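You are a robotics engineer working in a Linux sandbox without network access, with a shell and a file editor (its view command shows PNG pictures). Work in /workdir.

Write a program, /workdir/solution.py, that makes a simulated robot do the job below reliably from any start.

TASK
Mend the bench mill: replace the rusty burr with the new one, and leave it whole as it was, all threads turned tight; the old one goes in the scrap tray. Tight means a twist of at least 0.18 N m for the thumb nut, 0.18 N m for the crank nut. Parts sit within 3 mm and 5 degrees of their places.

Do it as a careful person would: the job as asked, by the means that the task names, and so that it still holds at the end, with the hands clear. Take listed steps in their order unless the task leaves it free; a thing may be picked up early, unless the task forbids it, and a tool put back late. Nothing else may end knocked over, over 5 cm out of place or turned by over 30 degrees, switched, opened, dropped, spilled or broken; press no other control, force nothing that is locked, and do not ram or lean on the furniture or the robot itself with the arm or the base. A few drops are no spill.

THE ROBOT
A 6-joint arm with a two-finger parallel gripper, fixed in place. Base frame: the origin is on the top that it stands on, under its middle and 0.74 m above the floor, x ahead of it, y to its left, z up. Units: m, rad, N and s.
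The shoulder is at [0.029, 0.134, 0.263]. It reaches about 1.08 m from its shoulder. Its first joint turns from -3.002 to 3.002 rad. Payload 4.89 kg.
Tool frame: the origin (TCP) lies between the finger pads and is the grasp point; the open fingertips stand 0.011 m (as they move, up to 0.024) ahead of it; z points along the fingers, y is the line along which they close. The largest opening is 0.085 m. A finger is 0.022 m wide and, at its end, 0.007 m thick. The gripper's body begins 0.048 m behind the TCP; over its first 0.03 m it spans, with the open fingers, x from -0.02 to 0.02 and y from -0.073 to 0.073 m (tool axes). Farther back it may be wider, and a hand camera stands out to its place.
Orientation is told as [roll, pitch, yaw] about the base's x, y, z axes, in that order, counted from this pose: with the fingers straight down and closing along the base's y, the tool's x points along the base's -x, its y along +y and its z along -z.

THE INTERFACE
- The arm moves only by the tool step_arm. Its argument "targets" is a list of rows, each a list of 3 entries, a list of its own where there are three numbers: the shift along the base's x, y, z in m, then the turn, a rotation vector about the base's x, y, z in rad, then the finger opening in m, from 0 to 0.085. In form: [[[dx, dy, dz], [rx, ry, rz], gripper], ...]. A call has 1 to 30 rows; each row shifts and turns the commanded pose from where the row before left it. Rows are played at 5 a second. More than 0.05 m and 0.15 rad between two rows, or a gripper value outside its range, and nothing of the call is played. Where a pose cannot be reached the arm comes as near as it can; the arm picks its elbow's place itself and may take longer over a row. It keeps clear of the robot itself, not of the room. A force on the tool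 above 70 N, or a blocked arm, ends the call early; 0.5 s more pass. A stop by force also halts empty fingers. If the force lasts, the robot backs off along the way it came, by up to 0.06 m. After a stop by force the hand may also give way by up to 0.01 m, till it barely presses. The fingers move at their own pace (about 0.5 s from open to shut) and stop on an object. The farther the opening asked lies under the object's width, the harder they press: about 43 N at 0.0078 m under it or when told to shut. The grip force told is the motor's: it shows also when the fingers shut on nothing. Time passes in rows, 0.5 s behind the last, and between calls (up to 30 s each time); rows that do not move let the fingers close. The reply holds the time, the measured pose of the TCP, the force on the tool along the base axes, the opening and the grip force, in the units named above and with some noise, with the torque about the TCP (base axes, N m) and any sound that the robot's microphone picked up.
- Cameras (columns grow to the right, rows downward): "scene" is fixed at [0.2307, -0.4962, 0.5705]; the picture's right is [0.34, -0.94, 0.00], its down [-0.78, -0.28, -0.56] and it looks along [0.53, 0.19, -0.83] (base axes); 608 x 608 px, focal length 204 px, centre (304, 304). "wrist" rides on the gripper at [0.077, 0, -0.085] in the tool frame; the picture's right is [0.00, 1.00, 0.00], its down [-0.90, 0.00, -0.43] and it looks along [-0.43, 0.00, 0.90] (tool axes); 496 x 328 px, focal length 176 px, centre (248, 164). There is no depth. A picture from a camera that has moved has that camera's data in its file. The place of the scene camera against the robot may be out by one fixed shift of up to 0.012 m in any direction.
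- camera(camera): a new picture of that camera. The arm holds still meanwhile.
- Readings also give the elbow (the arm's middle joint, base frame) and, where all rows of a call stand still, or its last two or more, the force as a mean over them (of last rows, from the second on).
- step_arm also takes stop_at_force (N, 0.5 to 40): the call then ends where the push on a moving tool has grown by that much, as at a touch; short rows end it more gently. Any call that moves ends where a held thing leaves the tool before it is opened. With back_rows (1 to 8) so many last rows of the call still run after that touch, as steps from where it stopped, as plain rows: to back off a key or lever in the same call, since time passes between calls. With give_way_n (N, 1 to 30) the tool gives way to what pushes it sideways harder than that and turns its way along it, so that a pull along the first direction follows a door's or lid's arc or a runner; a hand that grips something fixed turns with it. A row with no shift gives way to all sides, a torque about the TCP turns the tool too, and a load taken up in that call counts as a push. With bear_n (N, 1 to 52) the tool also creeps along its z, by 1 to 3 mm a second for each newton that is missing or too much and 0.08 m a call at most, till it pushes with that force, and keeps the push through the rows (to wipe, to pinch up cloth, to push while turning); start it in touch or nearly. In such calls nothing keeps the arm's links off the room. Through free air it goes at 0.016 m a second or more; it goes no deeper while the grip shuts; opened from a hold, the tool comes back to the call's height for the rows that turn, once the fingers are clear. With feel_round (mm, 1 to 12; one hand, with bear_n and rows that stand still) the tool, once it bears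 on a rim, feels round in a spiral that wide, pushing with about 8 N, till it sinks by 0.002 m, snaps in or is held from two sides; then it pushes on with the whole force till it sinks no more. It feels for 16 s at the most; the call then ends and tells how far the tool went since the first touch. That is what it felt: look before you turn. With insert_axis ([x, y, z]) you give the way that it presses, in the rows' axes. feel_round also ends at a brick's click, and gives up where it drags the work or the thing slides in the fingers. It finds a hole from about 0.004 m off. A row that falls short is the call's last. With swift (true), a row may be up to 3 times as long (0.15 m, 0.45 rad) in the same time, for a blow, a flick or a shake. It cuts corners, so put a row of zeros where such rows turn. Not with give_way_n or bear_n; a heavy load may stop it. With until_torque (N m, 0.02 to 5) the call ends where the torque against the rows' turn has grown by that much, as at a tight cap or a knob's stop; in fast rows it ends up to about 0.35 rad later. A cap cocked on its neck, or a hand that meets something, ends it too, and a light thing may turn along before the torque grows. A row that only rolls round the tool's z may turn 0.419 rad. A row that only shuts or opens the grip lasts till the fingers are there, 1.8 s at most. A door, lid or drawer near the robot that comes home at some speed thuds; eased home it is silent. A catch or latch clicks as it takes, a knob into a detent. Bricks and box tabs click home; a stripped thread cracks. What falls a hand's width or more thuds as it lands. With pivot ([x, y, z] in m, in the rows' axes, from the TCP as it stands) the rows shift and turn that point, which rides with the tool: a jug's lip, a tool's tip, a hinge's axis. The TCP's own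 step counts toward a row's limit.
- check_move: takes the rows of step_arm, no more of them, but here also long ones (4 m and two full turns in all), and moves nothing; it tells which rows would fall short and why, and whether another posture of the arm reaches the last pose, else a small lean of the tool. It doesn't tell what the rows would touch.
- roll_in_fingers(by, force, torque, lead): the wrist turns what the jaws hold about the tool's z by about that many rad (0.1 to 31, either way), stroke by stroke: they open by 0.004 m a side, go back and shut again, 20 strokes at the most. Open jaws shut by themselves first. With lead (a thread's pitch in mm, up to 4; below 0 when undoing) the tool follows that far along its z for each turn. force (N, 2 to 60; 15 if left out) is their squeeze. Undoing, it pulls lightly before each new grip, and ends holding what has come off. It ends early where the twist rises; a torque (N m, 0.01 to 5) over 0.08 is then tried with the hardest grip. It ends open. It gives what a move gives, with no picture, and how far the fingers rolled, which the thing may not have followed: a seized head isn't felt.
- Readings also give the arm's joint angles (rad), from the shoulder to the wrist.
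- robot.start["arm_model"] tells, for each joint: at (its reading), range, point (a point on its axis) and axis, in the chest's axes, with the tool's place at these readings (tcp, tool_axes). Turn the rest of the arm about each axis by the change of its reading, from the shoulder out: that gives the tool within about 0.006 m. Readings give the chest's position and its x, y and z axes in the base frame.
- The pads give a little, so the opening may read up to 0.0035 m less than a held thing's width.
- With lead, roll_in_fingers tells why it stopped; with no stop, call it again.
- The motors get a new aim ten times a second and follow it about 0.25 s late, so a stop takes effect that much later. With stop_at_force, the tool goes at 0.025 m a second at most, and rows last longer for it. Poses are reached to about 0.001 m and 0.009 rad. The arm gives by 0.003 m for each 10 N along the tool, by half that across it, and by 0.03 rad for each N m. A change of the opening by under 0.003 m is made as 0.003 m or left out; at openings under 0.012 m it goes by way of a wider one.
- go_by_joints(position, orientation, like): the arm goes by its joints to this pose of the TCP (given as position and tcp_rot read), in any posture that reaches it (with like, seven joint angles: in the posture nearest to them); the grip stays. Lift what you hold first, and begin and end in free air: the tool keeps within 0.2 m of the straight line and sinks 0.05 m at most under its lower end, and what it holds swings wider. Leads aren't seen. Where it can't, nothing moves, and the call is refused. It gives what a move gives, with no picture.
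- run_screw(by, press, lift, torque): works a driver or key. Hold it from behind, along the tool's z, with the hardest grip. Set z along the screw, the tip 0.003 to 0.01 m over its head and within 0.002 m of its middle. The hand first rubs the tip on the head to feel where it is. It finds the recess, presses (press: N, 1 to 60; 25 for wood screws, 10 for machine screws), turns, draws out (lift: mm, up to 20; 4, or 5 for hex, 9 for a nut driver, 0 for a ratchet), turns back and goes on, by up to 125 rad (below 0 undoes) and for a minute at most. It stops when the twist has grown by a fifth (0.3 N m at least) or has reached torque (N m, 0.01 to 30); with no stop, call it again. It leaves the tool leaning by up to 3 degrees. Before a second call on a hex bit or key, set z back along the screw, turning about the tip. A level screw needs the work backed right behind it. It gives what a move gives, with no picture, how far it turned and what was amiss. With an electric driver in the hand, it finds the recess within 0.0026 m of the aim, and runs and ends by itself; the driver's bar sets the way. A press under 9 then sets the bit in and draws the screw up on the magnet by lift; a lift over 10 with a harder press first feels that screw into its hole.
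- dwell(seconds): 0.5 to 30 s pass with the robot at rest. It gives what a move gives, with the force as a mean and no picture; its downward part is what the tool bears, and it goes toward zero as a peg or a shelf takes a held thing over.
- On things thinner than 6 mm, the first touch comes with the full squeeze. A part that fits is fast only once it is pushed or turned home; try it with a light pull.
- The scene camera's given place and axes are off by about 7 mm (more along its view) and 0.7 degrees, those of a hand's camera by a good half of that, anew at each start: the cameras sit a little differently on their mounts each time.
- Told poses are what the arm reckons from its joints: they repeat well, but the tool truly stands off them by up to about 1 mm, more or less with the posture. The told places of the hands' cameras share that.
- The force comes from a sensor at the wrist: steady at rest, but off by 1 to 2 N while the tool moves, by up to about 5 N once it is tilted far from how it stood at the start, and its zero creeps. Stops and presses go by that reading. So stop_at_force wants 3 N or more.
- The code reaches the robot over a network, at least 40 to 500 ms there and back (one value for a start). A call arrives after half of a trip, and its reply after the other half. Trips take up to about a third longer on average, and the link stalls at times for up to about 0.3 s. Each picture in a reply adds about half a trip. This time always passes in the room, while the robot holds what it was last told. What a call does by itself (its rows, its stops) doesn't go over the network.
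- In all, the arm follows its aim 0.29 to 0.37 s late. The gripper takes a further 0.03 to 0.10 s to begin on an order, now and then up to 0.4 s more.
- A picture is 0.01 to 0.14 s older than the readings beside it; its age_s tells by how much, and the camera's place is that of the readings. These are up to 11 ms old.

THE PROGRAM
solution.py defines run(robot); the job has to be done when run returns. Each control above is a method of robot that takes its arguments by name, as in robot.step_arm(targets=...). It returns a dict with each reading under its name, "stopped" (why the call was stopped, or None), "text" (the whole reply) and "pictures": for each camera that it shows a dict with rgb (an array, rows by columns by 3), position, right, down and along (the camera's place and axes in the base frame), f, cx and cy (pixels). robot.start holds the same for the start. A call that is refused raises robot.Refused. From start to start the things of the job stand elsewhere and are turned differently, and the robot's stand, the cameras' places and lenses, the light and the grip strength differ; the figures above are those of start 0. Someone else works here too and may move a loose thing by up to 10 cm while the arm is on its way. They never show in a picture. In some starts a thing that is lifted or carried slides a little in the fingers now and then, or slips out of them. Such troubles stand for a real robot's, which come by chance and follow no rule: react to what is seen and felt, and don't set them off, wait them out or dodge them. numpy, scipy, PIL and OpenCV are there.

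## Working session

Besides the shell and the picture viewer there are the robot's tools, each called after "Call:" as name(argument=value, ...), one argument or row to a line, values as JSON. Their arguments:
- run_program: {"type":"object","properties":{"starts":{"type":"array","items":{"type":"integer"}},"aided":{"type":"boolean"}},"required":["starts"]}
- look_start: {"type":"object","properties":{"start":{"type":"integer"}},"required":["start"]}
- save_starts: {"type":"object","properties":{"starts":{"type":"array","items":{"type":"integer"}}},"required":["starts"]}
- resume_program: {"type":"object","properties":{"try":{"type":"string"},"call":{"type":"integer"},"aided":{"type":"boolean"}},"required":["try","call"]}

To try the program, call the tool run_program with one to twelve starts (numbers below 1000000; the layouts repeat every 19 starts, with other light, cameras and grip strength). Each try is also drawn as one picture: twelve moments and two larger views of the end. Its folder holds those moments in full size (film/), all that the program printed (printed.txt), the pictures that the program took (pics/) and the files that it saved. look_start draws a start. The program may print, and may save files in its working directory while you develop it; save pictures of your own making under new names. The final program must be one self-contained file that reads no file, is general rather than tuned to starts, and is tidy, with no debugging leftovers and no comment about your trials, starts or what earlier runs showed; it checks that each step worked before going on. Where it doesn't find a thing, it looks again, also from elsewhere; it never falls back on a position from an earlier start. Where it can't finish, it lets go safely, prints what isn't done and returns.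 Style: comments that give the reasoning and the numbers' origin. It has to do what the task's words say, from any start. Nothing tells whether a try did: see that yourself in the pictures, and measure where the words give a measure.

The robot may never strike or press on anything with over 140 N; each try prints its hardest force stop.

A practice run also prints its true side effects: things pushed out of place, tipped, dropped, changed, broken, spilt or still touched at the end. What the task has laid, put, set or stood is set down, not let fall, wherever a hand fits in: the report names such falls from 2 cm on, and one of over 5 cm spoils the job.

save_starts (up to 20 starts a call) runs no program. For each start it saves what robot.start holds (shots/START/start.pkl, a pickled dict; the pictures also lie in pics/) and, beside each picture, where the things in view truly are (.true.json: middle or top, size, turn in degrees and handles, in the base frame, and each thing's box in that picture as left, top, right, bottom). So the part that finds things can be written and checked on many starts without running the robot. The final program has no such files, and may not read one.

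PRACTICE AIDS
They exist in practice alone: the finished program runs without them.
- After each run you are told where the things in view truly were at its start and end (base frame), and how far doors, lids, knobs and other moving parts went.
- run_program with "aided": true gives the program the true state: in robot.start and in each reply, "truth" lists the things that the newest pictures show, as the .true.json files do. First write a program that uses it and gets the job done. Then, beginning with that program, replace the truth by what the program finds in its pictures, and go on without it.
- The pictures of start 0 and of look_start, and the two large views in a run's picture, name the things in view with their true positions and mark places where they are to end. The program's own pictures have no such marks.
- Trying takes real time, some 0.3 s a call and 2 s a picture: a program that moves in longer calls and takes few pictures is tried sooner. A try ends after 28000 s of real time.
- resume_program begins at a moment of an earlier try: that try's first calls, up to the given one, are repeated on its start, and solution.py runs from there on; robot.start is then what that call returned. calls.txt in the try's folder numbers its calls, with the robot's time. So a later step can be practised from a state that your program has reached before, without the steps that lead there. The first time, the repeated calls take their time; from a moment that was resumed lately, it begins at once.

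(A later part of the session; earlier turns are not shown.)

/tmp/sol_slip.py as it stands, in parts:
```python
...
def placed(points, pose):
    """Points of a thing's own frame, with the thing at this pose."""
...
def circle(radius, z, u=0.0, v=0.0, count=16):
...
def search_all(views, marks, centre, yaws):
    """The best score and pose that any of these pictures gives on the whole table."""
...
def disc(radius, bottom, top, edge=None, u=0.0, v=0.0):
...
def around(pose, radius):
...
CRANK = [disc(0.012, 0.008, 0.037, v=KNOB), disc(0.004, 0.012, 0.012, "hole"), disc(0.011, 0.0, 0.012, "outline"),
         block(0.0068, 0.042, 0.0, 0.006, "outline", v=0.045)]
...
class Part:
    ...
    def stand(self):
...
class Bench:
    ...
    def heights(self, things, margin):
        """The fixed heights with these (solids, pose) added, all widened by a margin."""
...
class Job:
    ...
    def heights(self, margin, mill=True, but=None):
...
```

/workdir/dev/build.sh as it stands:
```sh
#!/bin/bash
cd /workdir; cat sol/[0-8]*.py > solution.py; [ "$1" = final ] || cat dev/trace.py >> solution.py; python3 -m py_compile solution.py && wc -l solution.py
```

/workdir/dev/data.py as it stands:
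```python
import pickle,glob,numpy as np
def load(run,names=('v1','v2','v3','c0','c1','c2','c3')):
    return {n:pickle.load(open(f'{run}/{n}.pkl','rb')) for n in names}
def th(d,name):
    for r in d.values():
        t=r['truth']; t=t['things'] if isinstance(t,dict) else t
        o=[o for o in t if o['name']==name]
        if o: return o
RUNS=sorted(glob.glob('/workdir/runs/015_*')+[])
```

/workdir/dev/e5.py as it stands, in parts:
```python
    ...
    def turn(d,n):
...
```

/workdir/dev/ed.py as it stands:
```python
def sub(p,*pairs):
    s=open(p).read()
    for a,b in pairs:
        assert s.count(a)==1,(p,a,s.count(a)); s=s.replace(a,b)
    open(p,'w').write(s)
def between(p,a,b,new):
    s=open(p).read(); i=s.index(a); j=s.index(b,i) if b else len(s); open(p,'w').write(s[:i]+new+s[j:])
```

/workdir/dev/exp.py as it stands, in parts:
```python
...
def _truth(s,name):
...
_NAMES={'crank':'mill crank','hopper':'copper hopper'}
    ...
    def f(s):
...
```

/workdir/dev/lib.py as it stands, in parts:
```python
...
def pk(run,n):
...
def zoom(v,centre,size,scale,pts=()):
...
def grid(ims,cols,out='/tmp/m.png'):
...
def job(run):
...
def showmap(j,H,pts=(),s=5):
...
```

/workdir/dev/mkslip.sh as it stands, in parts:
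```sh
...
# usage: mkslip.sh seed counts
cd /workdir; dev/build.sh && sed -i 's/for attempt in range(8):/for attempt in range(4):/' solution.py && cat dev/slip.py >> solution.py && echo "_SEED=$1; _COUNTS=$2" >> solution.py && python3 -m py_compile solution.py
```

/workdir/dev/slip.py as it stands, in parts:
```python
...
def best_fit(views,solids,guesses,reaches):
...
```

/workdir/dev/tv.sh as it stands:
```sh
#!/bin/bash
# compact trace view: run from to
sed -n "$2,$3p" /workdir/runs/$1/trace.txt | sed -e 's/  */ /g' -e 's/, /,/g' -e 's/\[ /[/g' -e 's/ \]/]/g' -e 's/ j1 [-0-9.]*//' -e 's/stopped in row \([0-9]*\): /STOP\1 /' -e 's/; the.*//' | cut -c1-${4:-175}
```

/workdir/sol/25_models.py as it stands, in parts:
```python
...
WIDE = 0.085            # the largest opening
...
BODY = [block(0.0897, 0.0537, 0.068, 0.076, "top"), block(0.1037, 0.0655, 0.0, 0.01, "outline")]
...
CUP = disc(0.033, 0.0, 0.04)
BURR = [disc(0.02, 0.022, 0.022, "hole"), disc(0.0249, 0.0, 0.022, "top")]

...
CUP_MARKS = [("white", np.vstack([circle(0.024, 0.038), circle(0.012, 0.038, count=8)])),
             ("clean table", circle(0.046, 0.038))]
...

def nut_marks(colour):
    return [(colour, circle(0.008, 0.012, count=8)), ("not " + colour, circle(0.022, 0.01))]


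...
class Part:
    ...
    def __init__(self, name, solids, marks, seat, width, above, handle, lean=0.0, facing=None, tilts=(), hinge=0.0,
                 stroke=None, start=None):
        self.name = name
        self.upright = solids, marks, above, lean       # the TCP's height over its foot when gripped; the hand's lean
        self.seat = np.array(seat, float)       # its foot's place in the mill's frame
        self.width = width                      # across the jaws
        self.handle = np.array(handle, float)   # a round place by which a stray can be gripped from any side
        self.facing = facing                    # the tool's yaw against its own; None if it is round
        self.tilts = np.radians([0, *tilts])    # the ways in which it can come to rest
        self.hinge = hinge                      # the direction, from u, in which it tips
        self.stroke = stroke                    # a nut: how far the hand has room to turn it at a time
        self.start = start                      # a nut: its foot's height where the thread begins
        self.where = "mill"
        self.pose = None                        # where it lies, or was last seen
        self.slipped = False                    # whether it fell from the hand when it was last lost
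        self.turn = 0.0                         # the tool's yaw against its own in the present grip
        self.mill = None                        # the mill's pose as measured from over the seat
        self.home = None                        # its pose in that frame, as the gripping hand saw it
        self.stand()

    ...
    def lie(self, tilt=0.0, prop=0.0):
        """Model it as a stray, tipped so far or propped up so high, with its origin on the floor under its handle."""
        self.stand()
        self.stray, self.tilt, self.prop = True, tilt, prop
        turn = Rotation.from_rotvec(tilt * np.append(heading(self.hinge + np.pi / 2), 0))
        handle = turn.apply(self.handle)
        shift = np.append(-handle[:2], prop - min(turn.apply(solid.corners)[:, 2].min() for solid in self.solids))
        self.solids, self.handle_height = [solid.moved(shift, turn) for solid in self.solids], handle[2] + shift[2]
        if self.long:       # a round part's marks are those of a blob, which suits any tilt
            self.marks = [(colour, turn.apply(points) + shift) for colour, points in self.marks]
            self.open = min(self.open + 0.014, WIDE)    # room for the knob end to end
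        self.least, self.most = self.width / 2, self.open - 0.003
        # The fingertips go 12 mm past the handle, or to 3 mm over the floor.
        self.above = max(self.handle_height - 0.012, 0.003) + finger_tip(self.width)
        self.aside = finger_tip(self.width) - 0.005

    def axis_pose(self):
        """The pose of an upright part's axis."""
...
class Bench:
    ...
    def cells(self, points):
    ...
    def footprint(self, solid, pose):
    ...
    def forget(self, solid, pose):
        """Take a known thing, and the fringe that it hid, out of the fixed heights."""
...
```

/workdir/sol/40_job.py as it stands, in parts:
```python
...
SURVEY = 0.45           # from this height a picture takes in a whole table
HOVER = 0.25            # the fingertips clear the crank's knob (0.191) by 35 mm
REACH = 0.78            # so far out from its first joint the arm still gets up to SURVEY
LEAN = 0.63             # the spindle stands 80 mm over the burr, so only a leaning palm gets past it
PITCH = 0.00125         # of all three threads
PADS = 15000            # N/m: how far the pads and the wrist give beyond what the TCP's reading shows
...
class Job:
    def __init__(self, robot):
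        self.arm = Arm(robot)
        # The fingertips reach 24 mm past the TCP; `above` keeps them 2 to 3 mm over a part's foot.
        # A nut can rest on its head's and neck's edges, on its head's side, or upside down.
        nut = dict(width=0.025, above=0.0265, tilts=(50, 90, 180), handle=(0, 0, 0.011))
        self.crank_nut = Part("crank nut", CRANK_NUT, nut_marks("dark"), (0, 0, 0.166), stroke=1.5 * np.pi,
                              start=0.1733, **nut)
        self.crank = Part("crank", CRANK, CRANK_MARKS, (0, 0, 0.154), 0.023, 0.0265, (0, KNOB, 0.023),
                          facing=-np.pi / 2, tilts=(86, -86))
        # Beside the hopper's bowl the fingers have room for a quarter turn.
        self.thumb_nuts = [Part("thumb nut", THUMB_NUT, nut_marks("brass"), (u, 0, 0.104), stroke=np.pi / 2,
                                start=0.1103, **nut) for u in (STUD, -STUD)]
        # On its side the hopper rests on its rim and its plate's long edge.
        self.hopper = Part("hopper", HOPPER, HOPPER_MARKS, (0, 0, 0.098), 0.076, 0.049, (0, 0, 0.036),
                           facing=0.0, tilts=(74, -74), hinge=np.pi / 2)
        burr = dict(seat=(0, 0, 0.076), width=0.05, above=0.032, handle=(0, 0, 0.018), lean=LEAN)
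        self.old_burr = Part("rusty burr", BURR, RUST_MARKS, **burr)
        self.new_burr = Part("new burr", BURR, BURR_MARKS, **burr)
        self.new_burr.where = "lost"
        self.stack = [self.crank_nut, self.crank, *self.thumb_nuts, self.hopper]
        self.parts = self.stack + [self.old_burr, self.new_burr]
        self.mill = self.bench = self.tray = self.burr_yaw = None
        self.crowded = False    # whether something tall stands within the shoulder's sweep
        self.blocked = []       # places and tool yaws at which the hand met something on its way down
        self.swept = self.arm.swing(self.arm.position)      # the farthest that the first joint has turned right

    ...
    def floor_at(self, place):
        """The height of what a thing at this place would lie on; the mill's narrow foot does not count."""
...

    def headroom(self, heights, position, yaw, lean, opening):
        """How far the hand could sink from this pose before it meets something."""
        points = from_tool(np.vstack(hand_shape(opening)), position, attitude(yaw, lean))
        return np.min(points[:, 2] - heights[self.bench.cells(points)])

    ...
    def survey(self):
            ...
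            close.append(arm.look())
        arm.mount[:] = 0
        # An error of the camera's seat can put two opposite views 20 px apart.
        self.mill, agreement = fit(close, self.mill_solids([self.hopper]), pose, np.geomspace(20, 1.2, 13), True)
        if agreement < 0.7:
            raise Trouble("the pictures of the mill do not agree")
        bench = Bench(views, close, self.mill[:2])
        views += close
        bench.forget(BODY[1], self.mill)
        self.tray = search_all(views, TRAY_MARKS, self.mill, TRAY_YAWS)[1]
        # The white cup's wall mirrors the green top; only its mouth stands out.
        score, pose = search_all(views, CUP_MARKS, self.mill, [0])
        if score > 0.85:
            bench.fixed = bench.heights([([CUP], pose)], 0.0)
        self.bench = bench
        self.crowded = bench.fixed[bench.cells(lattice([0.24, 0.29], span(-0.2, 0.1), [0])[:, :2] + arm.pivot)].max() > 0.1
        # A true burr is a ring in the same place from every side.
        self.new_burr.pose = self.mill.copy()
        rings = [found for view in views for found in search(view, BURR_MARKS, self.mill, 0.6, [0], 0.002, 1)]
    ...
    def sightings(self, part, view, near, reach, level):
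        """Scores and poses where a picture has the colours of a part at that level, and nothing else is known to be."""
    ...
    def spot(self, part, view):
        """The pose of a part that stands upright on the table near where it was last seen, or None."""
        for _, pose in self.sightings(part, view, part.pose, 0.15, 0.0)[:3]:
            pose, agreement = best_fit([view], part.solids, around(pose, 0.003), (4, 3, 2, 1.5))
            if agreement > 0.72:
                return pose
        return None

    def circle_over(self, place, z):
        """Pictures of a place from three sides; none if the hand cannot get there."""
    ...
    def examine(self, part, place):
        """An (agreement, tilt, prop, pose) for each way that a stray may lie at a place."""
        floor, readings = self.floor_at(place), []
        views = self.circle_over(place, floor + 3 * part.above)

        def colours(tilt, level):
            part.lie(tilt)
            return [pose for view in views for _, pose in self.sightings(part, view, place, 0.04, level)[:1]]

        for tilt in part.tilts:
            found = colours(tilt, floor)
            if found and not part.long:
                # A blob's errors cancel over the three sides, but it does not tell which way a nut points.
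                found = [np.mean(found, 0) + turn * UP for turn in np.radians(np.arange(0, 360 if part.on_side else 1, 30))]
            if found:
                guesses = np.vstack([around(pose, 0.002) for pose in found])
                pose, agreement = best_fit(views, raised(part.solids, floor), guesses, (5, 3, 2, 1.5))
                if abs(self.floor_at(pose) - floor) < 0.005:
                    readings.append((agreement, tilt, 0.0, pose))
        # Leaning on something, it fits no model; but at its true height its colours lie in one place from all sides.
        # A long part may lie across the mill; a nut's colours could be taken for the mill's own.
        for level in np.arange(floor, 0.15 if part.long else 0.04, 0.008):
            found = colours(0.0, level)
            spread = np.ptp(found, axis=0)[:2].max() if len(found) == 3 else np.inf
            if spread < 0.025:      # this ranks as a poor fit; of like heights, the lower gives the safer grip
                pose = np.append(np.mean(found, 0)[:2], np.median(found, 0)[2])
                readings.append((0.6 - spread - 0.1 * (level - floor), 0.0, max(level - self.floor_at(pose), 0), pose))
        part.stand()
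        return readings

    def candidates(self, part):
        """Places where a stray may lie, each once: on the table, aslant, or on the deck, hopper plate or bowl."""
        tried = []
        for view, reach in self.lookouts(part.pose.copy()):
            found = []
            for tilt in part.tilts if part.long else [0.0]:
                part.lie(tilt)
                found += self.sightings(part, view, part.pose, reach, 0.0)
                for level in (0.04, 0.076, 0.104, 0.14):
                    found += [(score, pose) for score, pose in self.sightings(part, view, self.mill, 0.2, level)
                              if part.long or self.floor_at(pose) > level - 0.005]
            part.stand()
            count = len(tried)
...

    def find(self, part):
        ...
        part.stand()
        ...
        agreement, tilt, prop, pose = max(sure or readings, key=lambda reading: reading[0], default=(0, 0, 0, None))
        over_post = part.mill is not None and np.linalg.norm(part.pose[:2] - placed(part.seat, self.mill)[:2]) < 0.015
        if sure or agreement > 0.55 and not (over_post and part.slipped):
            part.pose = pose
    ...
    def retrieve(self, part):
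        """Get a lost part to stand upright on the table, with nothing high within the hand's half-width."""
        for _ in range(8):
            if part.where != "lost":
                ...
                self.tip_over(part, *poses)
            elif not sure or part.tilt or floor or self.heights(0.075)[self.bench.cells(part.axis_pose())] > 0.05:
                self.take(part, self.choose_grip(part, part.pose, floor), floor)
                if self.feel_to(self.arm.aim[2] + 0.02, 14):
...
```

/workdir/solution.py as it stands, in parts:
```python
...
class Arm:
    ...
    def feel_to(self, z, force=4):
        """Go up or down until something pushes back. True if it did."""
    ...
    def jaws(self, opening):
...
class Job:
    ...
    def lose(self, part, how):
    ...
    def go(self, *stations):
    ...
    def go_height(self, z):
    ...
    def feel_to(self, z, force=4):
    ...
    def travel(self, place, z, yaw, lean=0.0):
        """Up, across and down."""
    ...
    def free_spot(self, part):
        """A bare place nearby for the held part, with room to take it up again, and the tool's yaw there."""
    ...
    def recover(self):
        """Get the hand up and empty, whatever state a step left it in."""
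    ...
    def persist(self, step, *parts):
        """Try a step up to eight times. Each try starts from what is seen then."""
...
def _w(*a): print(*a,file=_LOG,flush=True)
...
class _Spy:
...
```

View /tmp/m.png

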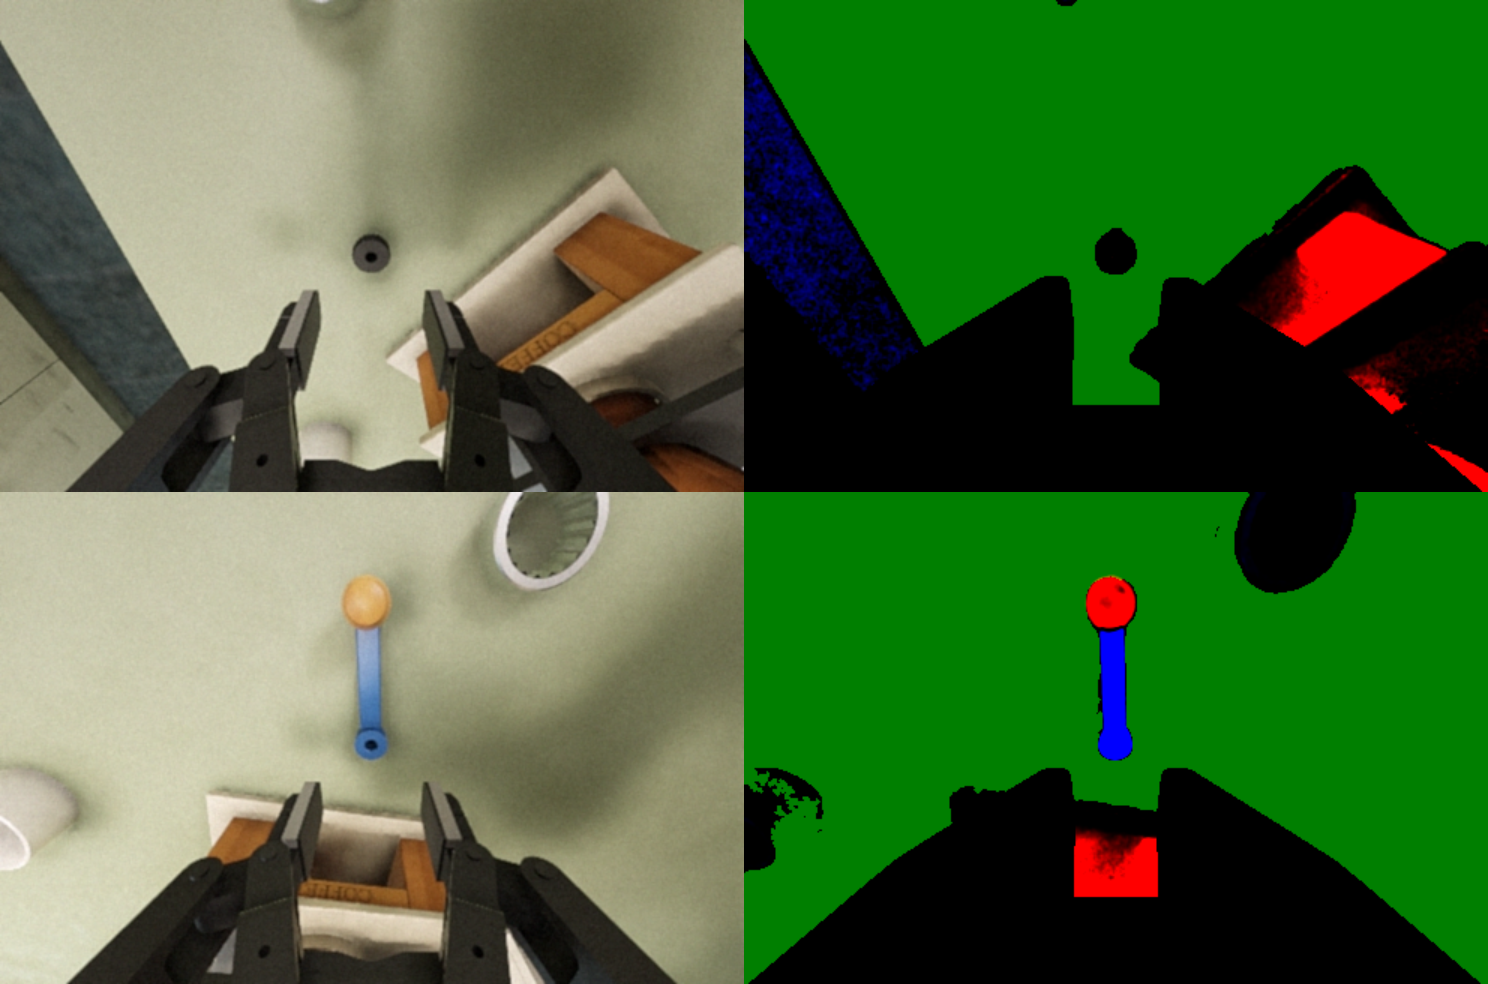

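```bash
cd /workdir; python3 - <<'E'
exec(open('/workdir/dev/lib.py').read())
ims=[]
for n in [277]:
    v=pk('035_start202',n); ims.append(cv2.resize(v.raw[...,::-1],None,fx=1.5,fy=1.5))
    ims.append(cv2.resize((np.dstack([v.maps['blue'],v.maps['table']*.5,v.maps['copper']])*255).astype(np.uint8),None,fx=1.5,fy=1.5))
    print(best_fit([v],CRANK,around(np.array([.2018,-.2619,np.radians(218)]),0.003),(4,3,2,1.5)))
grid(ims,2)
E
```

```text
(array([ 0.2 , -0.26,  3.82]), 0.8648648648648649)
```

View /tmp/m.png

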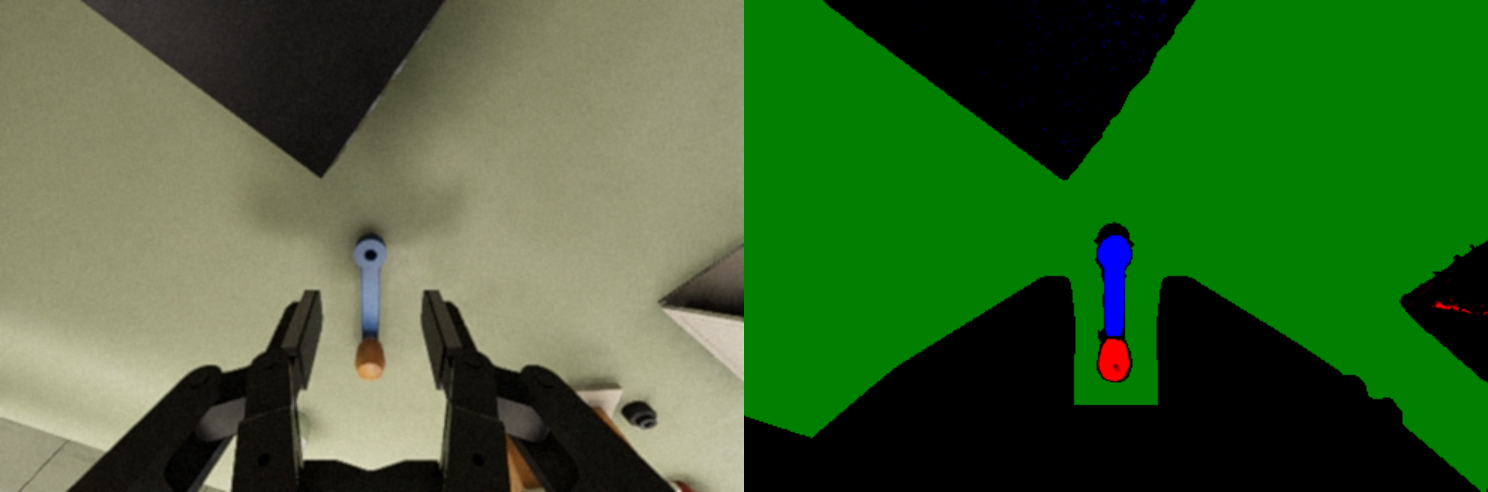

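```bash
cd /workdir; python3 - <<'E'
exec(open('/workdir/dev/lib.py').read())
ims=[]
def pics(run,n):
    T=open(f'/workdir/runs/{run}/trace.txt').read()
    return [k for k in map(int,re.findall(r'#(\d+) PIC (?:examine|circle_over)',T)) if k<=n][-3:]
for run,n,c in [('035_start201',1692,(.562,-.525,.011)),('035_start208',1301,(.432,-.131,.011)),('035_start204',1561,(.506,-.439,.011)),('035_start202',1564,(.711,-.530,.011)),('035_start204',1762,(.405,-.159,.025)),('035_start202',1471,(.582,-.163,.02))]:
    for k in pics(run,n):
        v=pk(run,k); ims.append(zoom(v,c,(250,250),3.2))
grid(ims,6)
E
```

```text
(no output)
```

View /tmp/m.png

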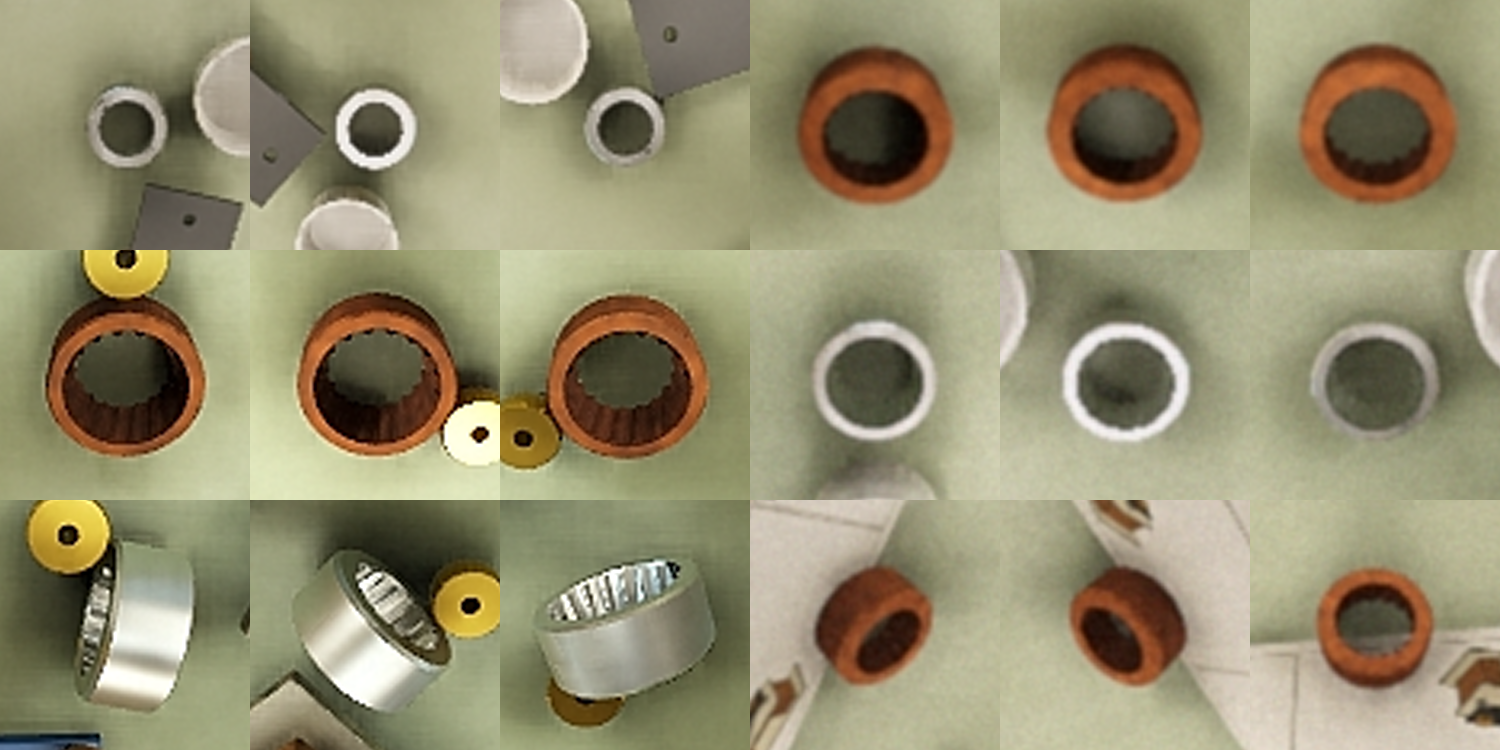

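```bash
cd /workdir; for r in 201 204 208; do echo $r; grep -n -E "no room" runs/035_start$r/trace.txt | head -3; done; python3 dev/sl.py 035_start201 035_start204 035_start208 | grep -E "^---|FAILED" | cut -c1-330
```

```text
201
590:!! TROUBLE the hand has no room at the crank nut
815:!! TROUBLE the hand has no room at the crank nut
889:!! TROUBLE the hand has no room at the crank nut
204
618:!! TROUBLE the hand has no room at the crank nut
1088:!! TROUBLE the hand has no room at the crank nut
1616:!! TROUBLE the hand has no room at the crank nut
208
--- 035_start201
91:crank nut dir 92 after 56 mm > 0.88/90/0(z12,t90) [163:hand met something on its way down] - 0.30/50/0(z12,t90) - 0.34/50/0(z12,t90) - 0.28/90/0(z12,t90) - 0.30/50/0(z12,t90) - - 0.48/90/0(z12,t90) 0.44/90/0(z12,t90) 0.47/90/0(z12,t90) 0.71/90/0(z12,t90) [590:hand has no room at crank nut] 0.33/90/0(z12,t90) 0.26/90/0(z12,t90
4640:hopper dir -131 after 100 mm > 0.21/74/0(z25,t180) 0.18/74/0(z25,t180) 0.20/74/0(z25,t180) 0.37/74/0(z25,t180) 0.16/74/0(z25,t180) 0.18/74/0(z25,t180) [5184:hopper is nowhere to be seen] 0.21/74/0(z25,t180) 0.17/74/0(z25,t180) 0.20/74/0(z25,t180) 0.34/74/0(z25,t180) 0.16/74/0(z25,t180) 0.17/74/0(z25,t180) [5727:hopper is no
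6907:rusty burr dir -136 after 21 mm > [6948:rusty burr is nowhere to be seen] [6985:rusty burr is nowhere to be seen] [7022:rusty burr is nowhere to be seen] [7059:rusty burr is nowhere to be seen] [7060:eight tries at a step failed] FAILED
--- 035_start204
90:crank nut dir 129 after 20 mm > 0.29/90/0(z-323,t90) - 0.46/90/0(z-323,t90) 0.29/50/0(z-323,t90) - 0.52/90/0(z-323,t90) - 0.51/90/0(z-323,t90) 0.39/50/0(z-323,t90) - - 0.58/0/32(z-323,t90) - 0.33/50/0(z-323,t90) 0.59/0/0(z-323,t90) [618:hand has no room at crank nut] 0.31/90/0(z-323,t90) - 0.57/90/0(z-323,t90) 0.48/90/0(z-323
2877:crank dir 7 after 79 mm > 0.97/0/0(z19,t0) OK [2990:hand has no room at crank] [2994:hand has no room at crank] [2996:hand has no room at crank] [2998:hand has no room at crank] [2999:eight tries at a step failed] FAILED
4438:hopper dir 59 after 72 mm > 0.22/-74/0(z25,t180) - 0.20/-74/0(z25,t180) 0.24/74/0(z25,t180) - - - 0.22/74/0(z25,t180) [5128:hopper is nowhere to be seen] 0.23/-74/0(z25,t180) - 0.20/-74/0(z25,t180) 0.32/-74/0(z25,t180) - 0.22/-74/0(z25,t180) - [5742:hopper is nowhere to be seen] 0.24/-74/0(z25,t180) 0.20/-74/0(z25,t180) - 0
7193:rusty burr dir 174 after 28 mm > [7234:rusty burr is nowhere to be seen] [7271:rusty burr is nowhere to be seen] [7308:rusty burr is nowhere to be seen] [7345:rusty burr is nowhere to be seen] [7346:eight tries at a step failed] FAILED
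7358:new burr dir 118 after 60 mm > 0.57/0/32(z24,t90) 0.58/0/24(z24,t90) 0.31/0/0(z24,t90) [7484:fingers met something on way down to new burr] 0.59/0/8(z24,t90) 0.59/0/0(z24,t90) [7584:new burr is not where fingers shut] 0.59/0/0(z25,t90) 0.16/0/0(z25,t90) - 0.20/0/0(z25,t90) [7710:new burr is not where fingers shut] 0.58/0/8(
--- 035_start208
393:crank dir -50 after 37 mm > 0.59/0/0(z24,t86) 0.59/86/0(z24,t86) 0.59/0/0(z24,t86) 0.58/0/56(z24,t86) 0.59/0/0(z24,t86) 0.58/0/20(z24,t86) 0.59/0/0(z24,t86) 0.58/0/16(z24,t86) 0.59/0/0(z24,t86) 0.58/0/4(z24,t86) 0.59/0/0(z24,t86) 0.59/0/0(z24,t86) [1415:fingers met something on way down to crank] 0.59/0/0(z24,t86) 0.58/0/16(
5431:hopper dir -144 after 74 mm > 0.35/74/0(z105,t35) 0.26/-74/0(z105,t35) 0.60/0/76(z105,t35) 0.19/-74/0(z105,t35) 0.14/-74/0(z105,t35) 0.58/0/72(z105,t35) 0.58/0/72(z105,t35) 0.58/0/72(z105,t35) 0.22/74/0(z105,t35) [6175:arm did not get to where it was sent] - [6178:arm did not get to where it was sent] [6184:hopper slipped o
6611:rusty burr dir 126 after 69 mm > - [6685:place for rusty burr is not clear] OK - 0.60/0/0(z11,t180) - [6920:rusty burr does not stay in its place] - 0.60/0/0(z11,t180) - 0.59/0/0(z11,t180) [7220:rusty burr does not stay in its place] - 0.59/0/0(z11,t180) 0.60/0/0(z11,t180) - [7520:rusty burr does not stay in its place] 0.60
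```

```bash
cd /workdir; dev/tv.sh 035_start204 2877 2992 200 | grep -v -E "search|best_fit" | tail -22; python3 - <<'E'
exec(open('/workdir/dev/lib.py').read())
j=job('035_start204'); print(j.mill, j.crowded)
cv2.imwrite('/tmp/m.png',showmap(j,j.heights(0.0),[(0.06,0)],s=2))
E
```

```text
#732 2277.7 feel_to<feel_to [527.5 -179.1 211.1] [-0.007,0.0,-2.728] F [0.1,-0.5,-0.2] Mz 0.0 w 0.0851 stop_at_force 
#733 2281.9 feel_to<feel_to [527.7 -179.1 166.2] [-0.007,-0.002,-2.728] F [-0.5,-0.5,0.2] Mz 0.01 w 0.0851 stop_at_force 
#734 PIC circle_over<examine
#735 2288.1 go<travel [527.5 -178.9 165.8] [-0.003,-0.002,-0.637] F [-0.2,0.2,0.0] Mz 0.0 w 0.0851 
#736 PIC circle_over<examine
#737 2294.2 go<travel [527.4 -178.8 166.4] [-0.002,-0.002,1.457] F [-0.5,0.0,0.1] Mz -0.03 w 0.0851 
#738 PIC circle_over<examine
@@ examine #738 crank [(0.973,0,0,[524,-180,-145]),(0.598,0,0,[524,-178,-149])] truth [([0.5,-0.145,0.019],-55.0,0)]
#740 2300.7 go<travel [525.5 -174. 166.9] [-0.002,0.311,1.451] F [-0.4,-0.3,-0.6] Mz -0.01 w 0.0524 
#741 2307.4 feel_to<feel_to [525. -174.4 85.3] [-0.002,0.309,1.45] F [-0.4,-0.3,0.5] Mz -0.02 w 0.0524 stop_at_force 
#742 2312.1 feel_to<feel_to [524.9 -174.5 35.2] [-0.002,0.309,1.45] F [-0.8,0.7,0.2] Mz 0.0 w 0.0524 stop_at_force 
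#743 2313.9 grasp<take [524.9 -174.4 35.2] [-0.002,0.309,1.45] F [-0.6,0.9,1.2] Mz -0.02 w 0.0228 
#744 2316.5 feel_to<feel_to [524.8 -174.4 55.] [-0.002,0.309,1.45] F [0.2,-0.1,-0.7] Mz -0.05 w 0.0228 stop_at_force 
#746 2320.0 go<travel [347.3 -150.7 80.1] [0.002,0.31,1.172] F [-1.1,0.1,-1.2] Mz 0.02 w 0.0228 
#747 2324.5 feel_to<feel_to [347.1 -150.9 35.] [0.002,0.31,1.172] F [-0.3,-0.1,0.3] Mz 0.0 w 0.0228 stop_at_force STOP18 the force on the tool changed by as much as was asked
#748 2326.1 set_down<park [347. -151. 35.] [0.002,0.31,1.172] F [-0.3,-0.3,0.0] Mz 0.0 w 0.0524 
#749 2327.7 go<go_height [347.5 -150.2 84.7] [-0.007,0.314,1.171] F [-0.7,-0.1,-0.2] Mz -0.01 w 0.0524 
@@ recovered at #749 2327.7
== pick crank
!! TROUBLE the hand has no room at the crank
#752 2330.3 recover<persist [347.5 -150.3 84.6] [-0.007,0.314,1.171] F [-0.8,-0.3,-0.2] Mz -0.02 w 0.0663 
#753 2333.4 feel_to<feel_to [347.1 -149.9 114.5] [0.002,0.311,1.173] F [-0.3,0.2,-0.6] Mz -0.03 w 0.0663 stop_at_force 
[ 0.51 -0.28 -0.06] False
```

```bash
cd /workdir; cat dev/slip.py; python3 /tmp/t3.py 2>&1 | tail -12
```

```text
# ---- development only: drop parts at a slant and retrieve them
_cam=_Spy.__getattr__
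def _truth(s,name):
    t=s.arm.robot.r.camera(camera='wrist').get('truth') or []; t=t['things'] if isinstance(t,dict) else t
    return [(o['centre'],o['yaw'],o['tilt']) for o in t if o['name']==name and o['centre'][2]<0.3]
_NAMES={'new burr':'burr','crank':'mill crank','hopper':'copper hopper'}
_ex=Job.examine
def _examine(s,part,place):
    r=_ex(s,part,place)
    _w('@@ examine #%d'%s.arm.robot.n,part.name,[(round(float(a),3),int(np.degrees(t)),int(h*1e3),(p*[1e3,1e3,57.3]).round().astype(int).tolist()) for a,t,h,p in sorted(r,key=lambda q:-q[0])[:2]],'truth',_truth(s,_NAMES.get(part.name,part.name)))
    return r
Job.examine=_examine
_bf=best_fit
def best_fit(views,solids,guesses,reaches):
    global fit
    keep,fit=fit,_fit
    r=_bf(views,solids,guesses,reaches); fit=keep; _J.setdefault('fits',[]).append(round(r[1],2)); _w('   best_fit',_stack(),(r[0]*[1e3,1e3,57.3]).round(1),round(r[1],2)); return r

def _slip(s,part,rng):
    arm=s.arm
    if part.where!='hand': s.persist(s.pick,part)
    seat=placed(part.seat,s.mill); z=(0.13 if part in s.thumb_nuts else 0.19)+part.above
    yaw=s.seat_yaw(part)
    if part.long: yaw=arm.wound(s.mill[2]+part.turn,s.mill)
    if part in s.thumb_nuts: z=0.18
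    s.travel(s.grip_point(part,seat,yaw),z,yaw,part.lean)
    th=rng.uniform(-np.pi,np.pi)
    if part in s.thumb_nuts: th=s.mill[2]+np.pi*(part.seat[0]<0)+rng.uniform(-1.7,1.7)
    k=int(rng.integers(1,4)); step=np.append(heading(th),0)*rng.uniform(0.02,0.04)
    _w('@@ slip',part.name,'dir %d'%np.degrees(wrap(th-s.mill[2])),'after %d mm'%(np.linalg.norm(step)*k*1e3))
    arm.play([(step,STILL,part.shut)]*k+[(step,STILL,part.open)]); arm.jaws(part.open)
    try: s.lose(part,'dropped')
    except Trouble: pass
    s.go_height(max(arm.aim[2],0.25)); s.persist(s.take_off,part); _w('@@ recovered at #%d'%arm.robot.n,arm.now['time_s'])
def run(robot):
    s=Job(_Spy(robot)); s.persist(s.survey); rng=np.random.default_rng(int(s.mill[0]*1e3)+_SEED)
    for part,n in zip(s.parts,_COUNTS):
        try:
            if part is not s.new_burr: s.persist(s.take_off,part)
            for _ in range(n): _slip(s,part,rng)
            if part.where=='hand': s.park(part)
        except Trouble as t:
            _w('@@ FAILED',part.name,t)
            try: s.recover()
            except Trouble: pass
020_start46 8 3 [ 426. -367.   46.] [546, -227]/0.00 [646, -447]/0.00 [606, -207]/0.00 [566, -447]/0.00 [786, -447]/0.00
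020_start53 15 3 [ 321. -345.   22.] [341, -485]/0.00 [241, -245]/0.00 [481, -405]/0.00 [421, -465]/0.00 [621, -485]/0.00
023_start102 7 3 [ 437. -410.    5.] [597, -510]/0.00 [657, -530]/0.00 [697, -250]/0.00 [457, -550]/0.07 [777, -210]/0.00
025_start105 10 3 [ 427. -365.  335.] [647, -505]/0.00 [547, -285]/0.00 [567, -505]/0.03 [727, -265]/0.00 [827, -345]/0.00
031_start200 10 3 [ 427. -364.  335.] [607, -263]/0.00 [627, -503]/0.01 [687, -243]/0.00 [747, -263]/0.00 [827, -343]/0.00
031_start205 15 3 [ 322. -345.   23.] [402, -465]/0.00 [242, -245]/0.00 [482, -425]/0.00 [342, -505]/0.03 [622, -485]/0.00
031_start207 17 3 [ 410. -400.  327.] [570, -500]/0.00 [650, -500]/0.00 [710, -260]/0.00 [770, -280]/0.00 [830, -400]/0.00
031_start209 0 3 [ 434. -452.  355.] [494, -292]/0.00 [434, -332]/0.00 [634, -492]/0.00 [314, -332]/0.02 [774, -272]/0.00
032_start8 8 3 [ 426. -367.   45.] [546, -227]/0.00 [366, -247]/0.00 [606, -207]/0.00 [666, -467]/0.00 [786, -447]/0.00
```

```bash
cd /workdir; cp -r sol sol_v4; python3 - <<'E'
exec(open('dev/ed.py').read())
sub('sol/25_models.py',
 ('''BURR = [disc(0.02, 0.022, 0.022, "hole"), disc(0.0249, 0.0, 0.022, "top")]''',
  '''BURR = [disc(0.02, 0.022, 0.022, "hole"), disc(0.0249, 0.0, 0.022, "top"), disc(0.017, 0.0, 0.0, "hole")]'''),
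 ('''def nut_marks(colour):
    return [(colour, circle(0.008, 0.012, count=8)), ("not " + colour, circle(0.022, 0.01))]
''','''def blob_marks(colour, width=0.025):
    return [(colour, circle(0.008, width - 0.013, count=8)), ("not " + colour, circle(0.88 * width, 0.01))]
'''),
 ('''        if self.long:       # a round part's marks are those of a blob, which suits any tilt
            self.marks = [(colour, turn.apply(points) + shift) for colour, points in self.marks]
            self.open = min(self.open + 0.014, WIDE)    # room for the knob end to end
''','''        if self.long:
            self.marks = [(colour, turn.apply(points) + shift) for colour, points in self.marks]
            self.open = min(self.open + 0.014, WIDE)    # room for the knob end to end
        elif self.on_side:
            self.marks = blob_marks(self.marks[0][0], self.width)
'''))
s=open('sol/40_job.py').read().replace('nut_marks','blob_marks'); open('sol/40_job.py','w').write(s)
sub('sol/40_job.py',
 ('''handle=(0, 0, 0.018), lean=LEAN)''','''handle=(0, 0, 0.011), lean=LEAN, tilts=(90, 180))'''),
 ('''        for _, pose in self.sightings(part, view, part.pose, 0.15, 0.0)[:3]:
''','''        for pose in [part.pose] + [pose for _, pose in self.sightings(part, view, part.pose, 0.15, 0.0)[:3]]:
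'''))
E
cat > /tmp/t8.py <<'E'
exec(open('/workdir/dev/lib.py').read())
def pics(run,n):
    T=open(f'/workdir/runs/{run}/trace.txt').read()
    return [k for k in map(int,re.findall(r'#(\d+) PIC (?:examine|circle_over)',T)) if k<=n][-3:]
J={}
for run,n,c,name,t in [('035_start201',1692,(.562,-.525),'new',180),('035_start201',1711,(.562,-.525),'new',180),('035_start208',1301,(.432,-.131),'old',180),('035_start208',1207,(.329,-.353),'old',180),('035_start204',1561,(.506,-.439),'old',0),('035_start202',1564,(.711,-.530),'new',0),('035_start204',1762,(.405,-.159),'new','90/-177'),('035_start204',1713,(.384,-.143),'new','90/121'),('035_start204',1634,(.388,-.151),'new','90/168'),('035_start202',1471,(.582,-.163),'old','lean'),('035_start202',1415,(.611,-.25),'old',0)]:
    j=J.setdefault(run,None) or job(run); J[run]=j
    for p in j.stack: p.where='lost'
    part=j.new_burr if name=='new' else j.old_burr; part.pose=np.zeros(3); part.where='lost'
    vs=[pk(run,k) for k in pics(run,n)]; j.circle_over=lambda *a: vs
    r=sorted(j.examine(part,np.array([*c,0])),key=lambda q:-q[0])
    print(run[-3:],n,name,t,c,[(round(float(a),2),int(np.degrees(t)),int(h*1e3),(p*[1e3,1e3,57.3]).round().astype(int).tolist()) for a,t,h,p in r[:4]])
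E
time python3 /tmp/t8.py; grep -n "@@ examine.*new burr" runs/035_start208/trace.txt | cut -c1-220
```

```text
201 1692 new 180 (0.562, -0.525) [(0.96, 180, 0, [562, -526, 0]), (0.86, 0, 0, [562, -526, 0]), (0.6, 0, 0, [562, -526, 0]), (0.6, 0, 8, [561, -525, 0])]
201 1711 new 180 (0.562, -0.525) [(0.97, 180, 0, [562, -526, 0]), (0.86, 0, 0, [562, -526, 0]), (0.6, 0, 0, [562, -525, 0]), (0.6, 0, 8, [561, -525, 0])]
208 1301 old 180 (0.432, -0.131) [(0.91, 180, 0, [431, -131, 0]), (0.6, 0, 0, [431, -130, 0]), (0.59, 0, 8, [431, -131, 0]), (0.58, 0, 16, [431, -131, 0])]
208 1207 old 180 (0.329, -0.353) [(0.88, 180, 0, [329, -353, 0]), (0.6, 0, 0, [328, -353, 0]), (0.59, 0, 8, [329, -354, 0]), (0.58, 0, 16, [329, -353, 0])]
204 1561 old 0 (0.506, -0.439) [(0.95, 0, 0, [506, -439, 0]), (0.64, 180, 0, [506, -439, 0]), (0.6, 0, 0, [507, -438, 0]), (0.59, 0, 8, [507, -438, 0])]
202 1564 new 0 (0.711, -0.53) [(0.97, 0, 0, [711, -530, 0]), (0.6, 0, 0, [711, -530, 0]), (0.59, 0, 8, [712, -530, 0]), (0.59, 0, 16, [711, -530, 0])]
204 1762 new 90/-177 (0.405, -0.159) [(0.7, 90, 0, [405, -161, 95]), (0.37, 180, 0, [402, -144, 0]), (0.34, 0, 0, [402, -142, 0])]
204 1713 new 90/121 (0.384, -0.143) [(0.66, 90, 0, [383, -143, 212]), (0.36, 0, 0, [374, -149, 0]), (0.31, 180, 0, [375, -149, 0])]
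204 1634 new 90/168 (0.388, -0.151) [(0.57, 90, 0, [388, -152, 81]), (0.32, 180, 0, [371, -140, 0]), (0.28, 0, 0, [373, -138, 0])]
202 1471 old lean (0.582, -0.163) [(0.52, 180, 0, [582, -165, 0]), (0.45, 0, 0, [582, -159, 0]), (0.42, 90, 0, [583, -164, 300])]
202 1415 old 0 (0.611, -0.25) [(0.96, 0, 0, [611, -250, 0]), (0.59, 0, 0, [612, -249, 0]), (0.59, 0, 8, [612, -249, 0]), (0.58, 0, 16, [612, -249, 0])]
7864:@@ examine #1752 new burr [(0.925, 0, 0, [279, -309, 0]), (0.6, 0, 0, [280, -309, 0])] truth [([0.279, -0.309, 0.011], 99.0, 0)]
7925:@@ examine #1775 new burr [(0.59, 0, 0, [432, -131, 0]), (0.589, 0, 8, [431, -131, 0])] truth [([0.355, -0.409, 0.025], 153.0, 90)]
7953:@@ examine #1784 new burr [(0.574, 0, 24, [636, -332, 0]), (0.18, 0, 0, [631, -330, 0])] truth [([0.355, -0.409, 0.025], 153.0, 90)]
real	0m19.202s
user	0m18.905s
sys	0m0.420s
```

```bash
cd /workdir; python3 - <<'E'
exec(open('dev/ed.py').read())
sub('sol/25_models.py',
 ('''        self.width = width                      # across the jaws
''','''        self.width = width                      # across the jaws
        self.length = np.ptp(np.vstack([solid.corners for solid in solids]), axis=0).max()
'''))
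sub('sol/40_job.py',
 ('''        views = self.circle_over(place, floor + 3 * part.above)
''','''        views = self.circle_over(place, floor + part.length + 0.055)       # the fingers clear it even on its end
'''),
 ('''placed(part.seat, self.mill)[:2]) < 0.015
''','''placed(part.seat, self.mill)[:2]) < 0.06
'''),
 ('''        over_post = part.mill''','''        # By the time that a slip stops the hand, it has gone on by up to 60 mm.
        over_post = part.mill'''),
 ('''REACH = 0.78            # so far out from its first joint the arm still gets up to SURVEY
''','''REACH = 0.78            # so far out from its first joint the arm still gets up to SURVEY
NEAR = 0.28             # nearer in than this, the hand meets the arm's own shoulder
'''),
 ('''        bench.forget(BODY[1], self.mill)
''','''        bench.forget(BODY[1], self.mill)
        bench.bare &= ~bench.footprint(disc(NEAR, 0.0, 0.0), (*arm.pivot, 0.0))
'''),
 ('''            elif not sure or part.tilt or floor or self.heights(0.075)[self.bench.cells(part.axis_pose())] > 0.05:
''','''            elif not sure or part.tilt or floor or self.hemmed_in(part.axis_pose()):
'''),
 ('''        """Get a lost part to stand upright on the table, with nothing high within the hand's half-width."""
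''','''        """Get a lost part to stand upright on the table, with room for its usual grip."""
'''),
 ('''    def headroom(self,''','''    def hemmed_in(self, place):
        """Whether the robot itself, or something high within the hand's half-width, stands by a place."""
        return np.linalg.norm(place[:2] - self.arm.pivot) < NEAR or self.heights(0.075)[self.bench.cells(place)] > 0.05

    def headroom(self,'''),
 ('''            for tilt in part.tilts if part.long else [0.0]:
                part.lie(tilt)
                found +=''','''            for tilt in part.tilts:
                part.lie(tilt)
                found +='''))
E
python3 /tmp/t3.py 2>&1 | tail -3; python3 - <<'E'
exec(open('/workdir/dev/lib.py').read())
import time
# what the side-blob marks turn up in ordinary pictures when the new burr is sought
for run in ['032_start8','032_start201','032_start203','032_start204','032_start206']:
    j=job(run)
    s,p=search_all(j.views,CUP_MARKS,j.mill,[0])
    b=j.new_burr; b.pose=j.mill.copy()
    for v in j.views[-6:-4]:
        out=[]
        for t in (0,np.pi/2):
            b.lie(t); t0=time.time(); f=j.sightings(b,v,j.mill,0.5,0.0); out.append([(round(float(s),2),(p[:2]*1e3).round().astype(int).tolist()) for s,p in f[:4]])
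        print(run,'cup',(p[:2]*1e3).round(),out,round(time.time()-t0,1))
E
```

```text
031_start207 17 3 [ 410. -400.  327.] [570, -500]/0.00 [650, -500]/0.00 [710, -260]/0.00 [770, -280]/0.00 [830, -400]/0.00
031_start209 0 3 [ 434. -452.  355.] [494, -292]/0.00 [434, -332]/0.00 [634, -492]/0.00 [314, -332]/0.02 [774, -272]/0.00
032_start8 8 3 [ 426. -367.   45.] [546, -227]/0.00 [366, -247]/0.00 [606, -207]/0.00 [666, -467]/0.00 [786, -447]/0.00
032_start8 cup [ 536. -542.] [[], [(0.88, [532, -525]), (0.87, [464, -249]), (0.86, [260, -469]), (0.86, [554, -533])]] 0.0
032_start8 cup [ 536. -542.] [[], [(1.0, [314, -283]), (0.93, [68, -183]), (0.88, [46, -185]), (0.9, [12, -187])]] 0.0
032_start201 cup [ 583. -594.] [[], [(0.89, [658, -339]), (0.88, [914, -141]), (0.87, [654, -317]), (0.89, [384, -129])]] 0.0
032_start201 cup [ 583. -594.] [[], [(1.0, [568, -599]), (1.0, [410, -223]), (0.97, [582, -577]), (0.93, [168, 85])]] 0.0
032_start203 cup [ 538. -547.] [[(0.67, [333, -153]), (0.66, [327, -117])], [(0.92, [341, -129]), (0.9, [609, -297]), (0.94, [703, -261]), (0.89, [363, -129])]] 0.0
032_start203 cup [ 538. -547.] [[(0.98, [307, -491])], [(0.92, [399, -147]), (0.9, [287, 137]), (0.88, [515, -239]), (0.86, [265, 157])]] 0.0
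032_start204 cup [ 640. -546.] [[(0.68, [377, -46]), (0.67, [993, -176]), (0.67, [957, -168]), (0.67, [997, -140])], [(0.94, [687, -288]), (0.94, [689, -260]), (0.89, [689, -310]), (0.88, [689, -362])]] 0.0
032_start204 cup [ 640. -546.] [[(0.81, [417, -524])], [(0.93, [495, -176]), (0.9, [651, -108]), (0.87, [635, -526]), (0.84, [619, -548])]] 0.0
032_start206 cup [ 637. -545.] [[(0.75, [262, -313])], [(0.87, [102, 113]), (0.86, [398, -183]), (0.84, [562, -221]), (0.82, [100, -111])]] 0.0
032_start206 cup [ 637. -545.] [[(0.85, [258, -313])], [(0.91, [464, -173]), (0.9, [484, 145]), (0.9, [102, -135]), (0.87, [616, -73])]] 0.0
```

```bash
cd /workdir; python3 - <<'E'
exec(open('dev/ed.py').read())
between('sol/40_job.py','''                found += self.sightings(part, view, part.pose, reach, 0.0)
''','''            part.stand()
            count = len(tried)''','''                seen = self.sightings(part, view, part.pose, reach, 0.0)
                for level in (0.04, 0.076, 0.104, 0.14):
                    seen += [(score, pose) for score, pose in self.sightings(part, view, self.mill, 0.2, level)
                             if part.long or self.floor_at(pose) > level - 0.005]
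                doubt = 0.3 * (part.on_side and not part.long)      # a mere blob says less than a shape
                found += [(score - doubt, pose) for score, pose in seen]
''')
E
cat dev/exp.py | head -60
```

```text
# ---- development only: drop parts at a slant and retrieve them
_cam=_Spy.__getattr__
def _truth(s,name):
    t=s.arm.robot.r.camera(camera='wrist').get('truth') or []; t=t['things'] if isinstance(t,dict) else t
    return [(o['centre'],o['yaw'],o['tilt']) for o in t if o['name']==name and o['centre'][2]<0.3]
_NAMES={'crank':'mill crank','hopper':'copper hopper'}
_ex=Job.examine
def _examine(s,part,place):
    r=_ex(s,part,place)
    _w('@@ examine #%d'%s.arm.robot.n,part.name,[(round(float(a),3),int(np.degrees(t)),int(h*1e3),(p*[1e3,1e3,57.3]).round().astype(int).tolist()) for a,t,h,p in sorted(r,key=lambda q:-q[0])[:2]],'truth',_truth(s,_NAMES.get(part.name,part.name)))
    return r
Job.examine=_examine
_bf=best_fit
def best_fit(views,solids,guesses,reaches):
    global fit
    keep,fit=fit,_fit
    r=_bf(views,solids,guesses,reaches); fit=keep; _J.setdefault('fits',[]).append(round(r[1],2)); _w('   best_fit',_stack(),(r[0]*[1e3,1e3,57.3]).round(1),round(r[1],2)); return r
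def _throw(s,part,z,lean,place=None):
    s.persist(s.pick,part) if part.where!='hand' else None
    if place is None: place=s.arm.aim[:2].copy()
    s.travel(place,z,s.arm.wound(s.arm.swing(place)+1.57,place),lean); _w('@@ throw',part.name,z,lean)
    s.arm.jaws(min(part.open+0.02,WIDE)); s.arm.jaws(min(part.open+0.02,WIDE))
    try: s.lose(part,'thrown')
    except Trouble: pass
    s.go_height(max(s.arm.aim[2],0.25)); s.persist(s.take_off,part)
def _pick(s,part):
    if part.where!='table': s.retrieve(part)
    s.pick(part)
def run(robot):
    s=Job(_Spy(robot)); s.persist(s.survey)
    for part,throws in zip(s.stack,_THROWS):
        s.persist(s.take_off,part)
        for z,lean,at in throws:
            try: _throw(s,part,z,lean,None if at is None else at(s) if callable(at) else placed(np.array(at),s.mill))
            except Trouble as t:
                _w('@@ FAILED',t); break

def _by(where,d,turn=0):
    def f(s):
        p=(s.new_burr.pose if where=='burr' else s.mill if where=='mill' else s.tray)[:2]
        if where=='burr' and s.new_burr.where=='table':
            pass
        return p+d*heading(s.arm.swing(p)+1.57+turn)
    return f
```

```bash
cd /workdir; dev/build.sh; sed -i 's/for attempt in range(8):/for attempt in range(3):/' solution.py; cat dev/exp.py >> solution.py; cat >> solution.py <<'E'
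_NAMES['new burr']='burr'
def run(robot):
    s=Job(_Spy(robot)); s.persist(s.survey); b=s.new_burr
    for z,lean in [(0.075,-0.85),(0.13,-1.45),(0.12,-1.3)]:
        try:
            s.persist(s.pick,b); place,yaw=s.free_spot(b)
            s.travel(place,0.2,yaw,b.lean); s.go((np.append(place,0.2),yaw,lean)); s.feel_to(z); _w('@@ slip new burr',z,lean)
            s.arm.jaws(WIDE); s.arm.jaws(WIDE)
            try: s.lose(b,'dropped')
            except Trouble: pass
            s.go_height(0.25); s.go((s.arm.aim,s.arm.yaw,0.0)); s.persist(s.take_off,b); _w('@@ recovered',_truth(s,'burr'))
        except Trouble as t:
            _w('@@ FAILED',t); s.recover()
E
python3 -m py_compile solution.py
```

```text
1556 solution.py
```

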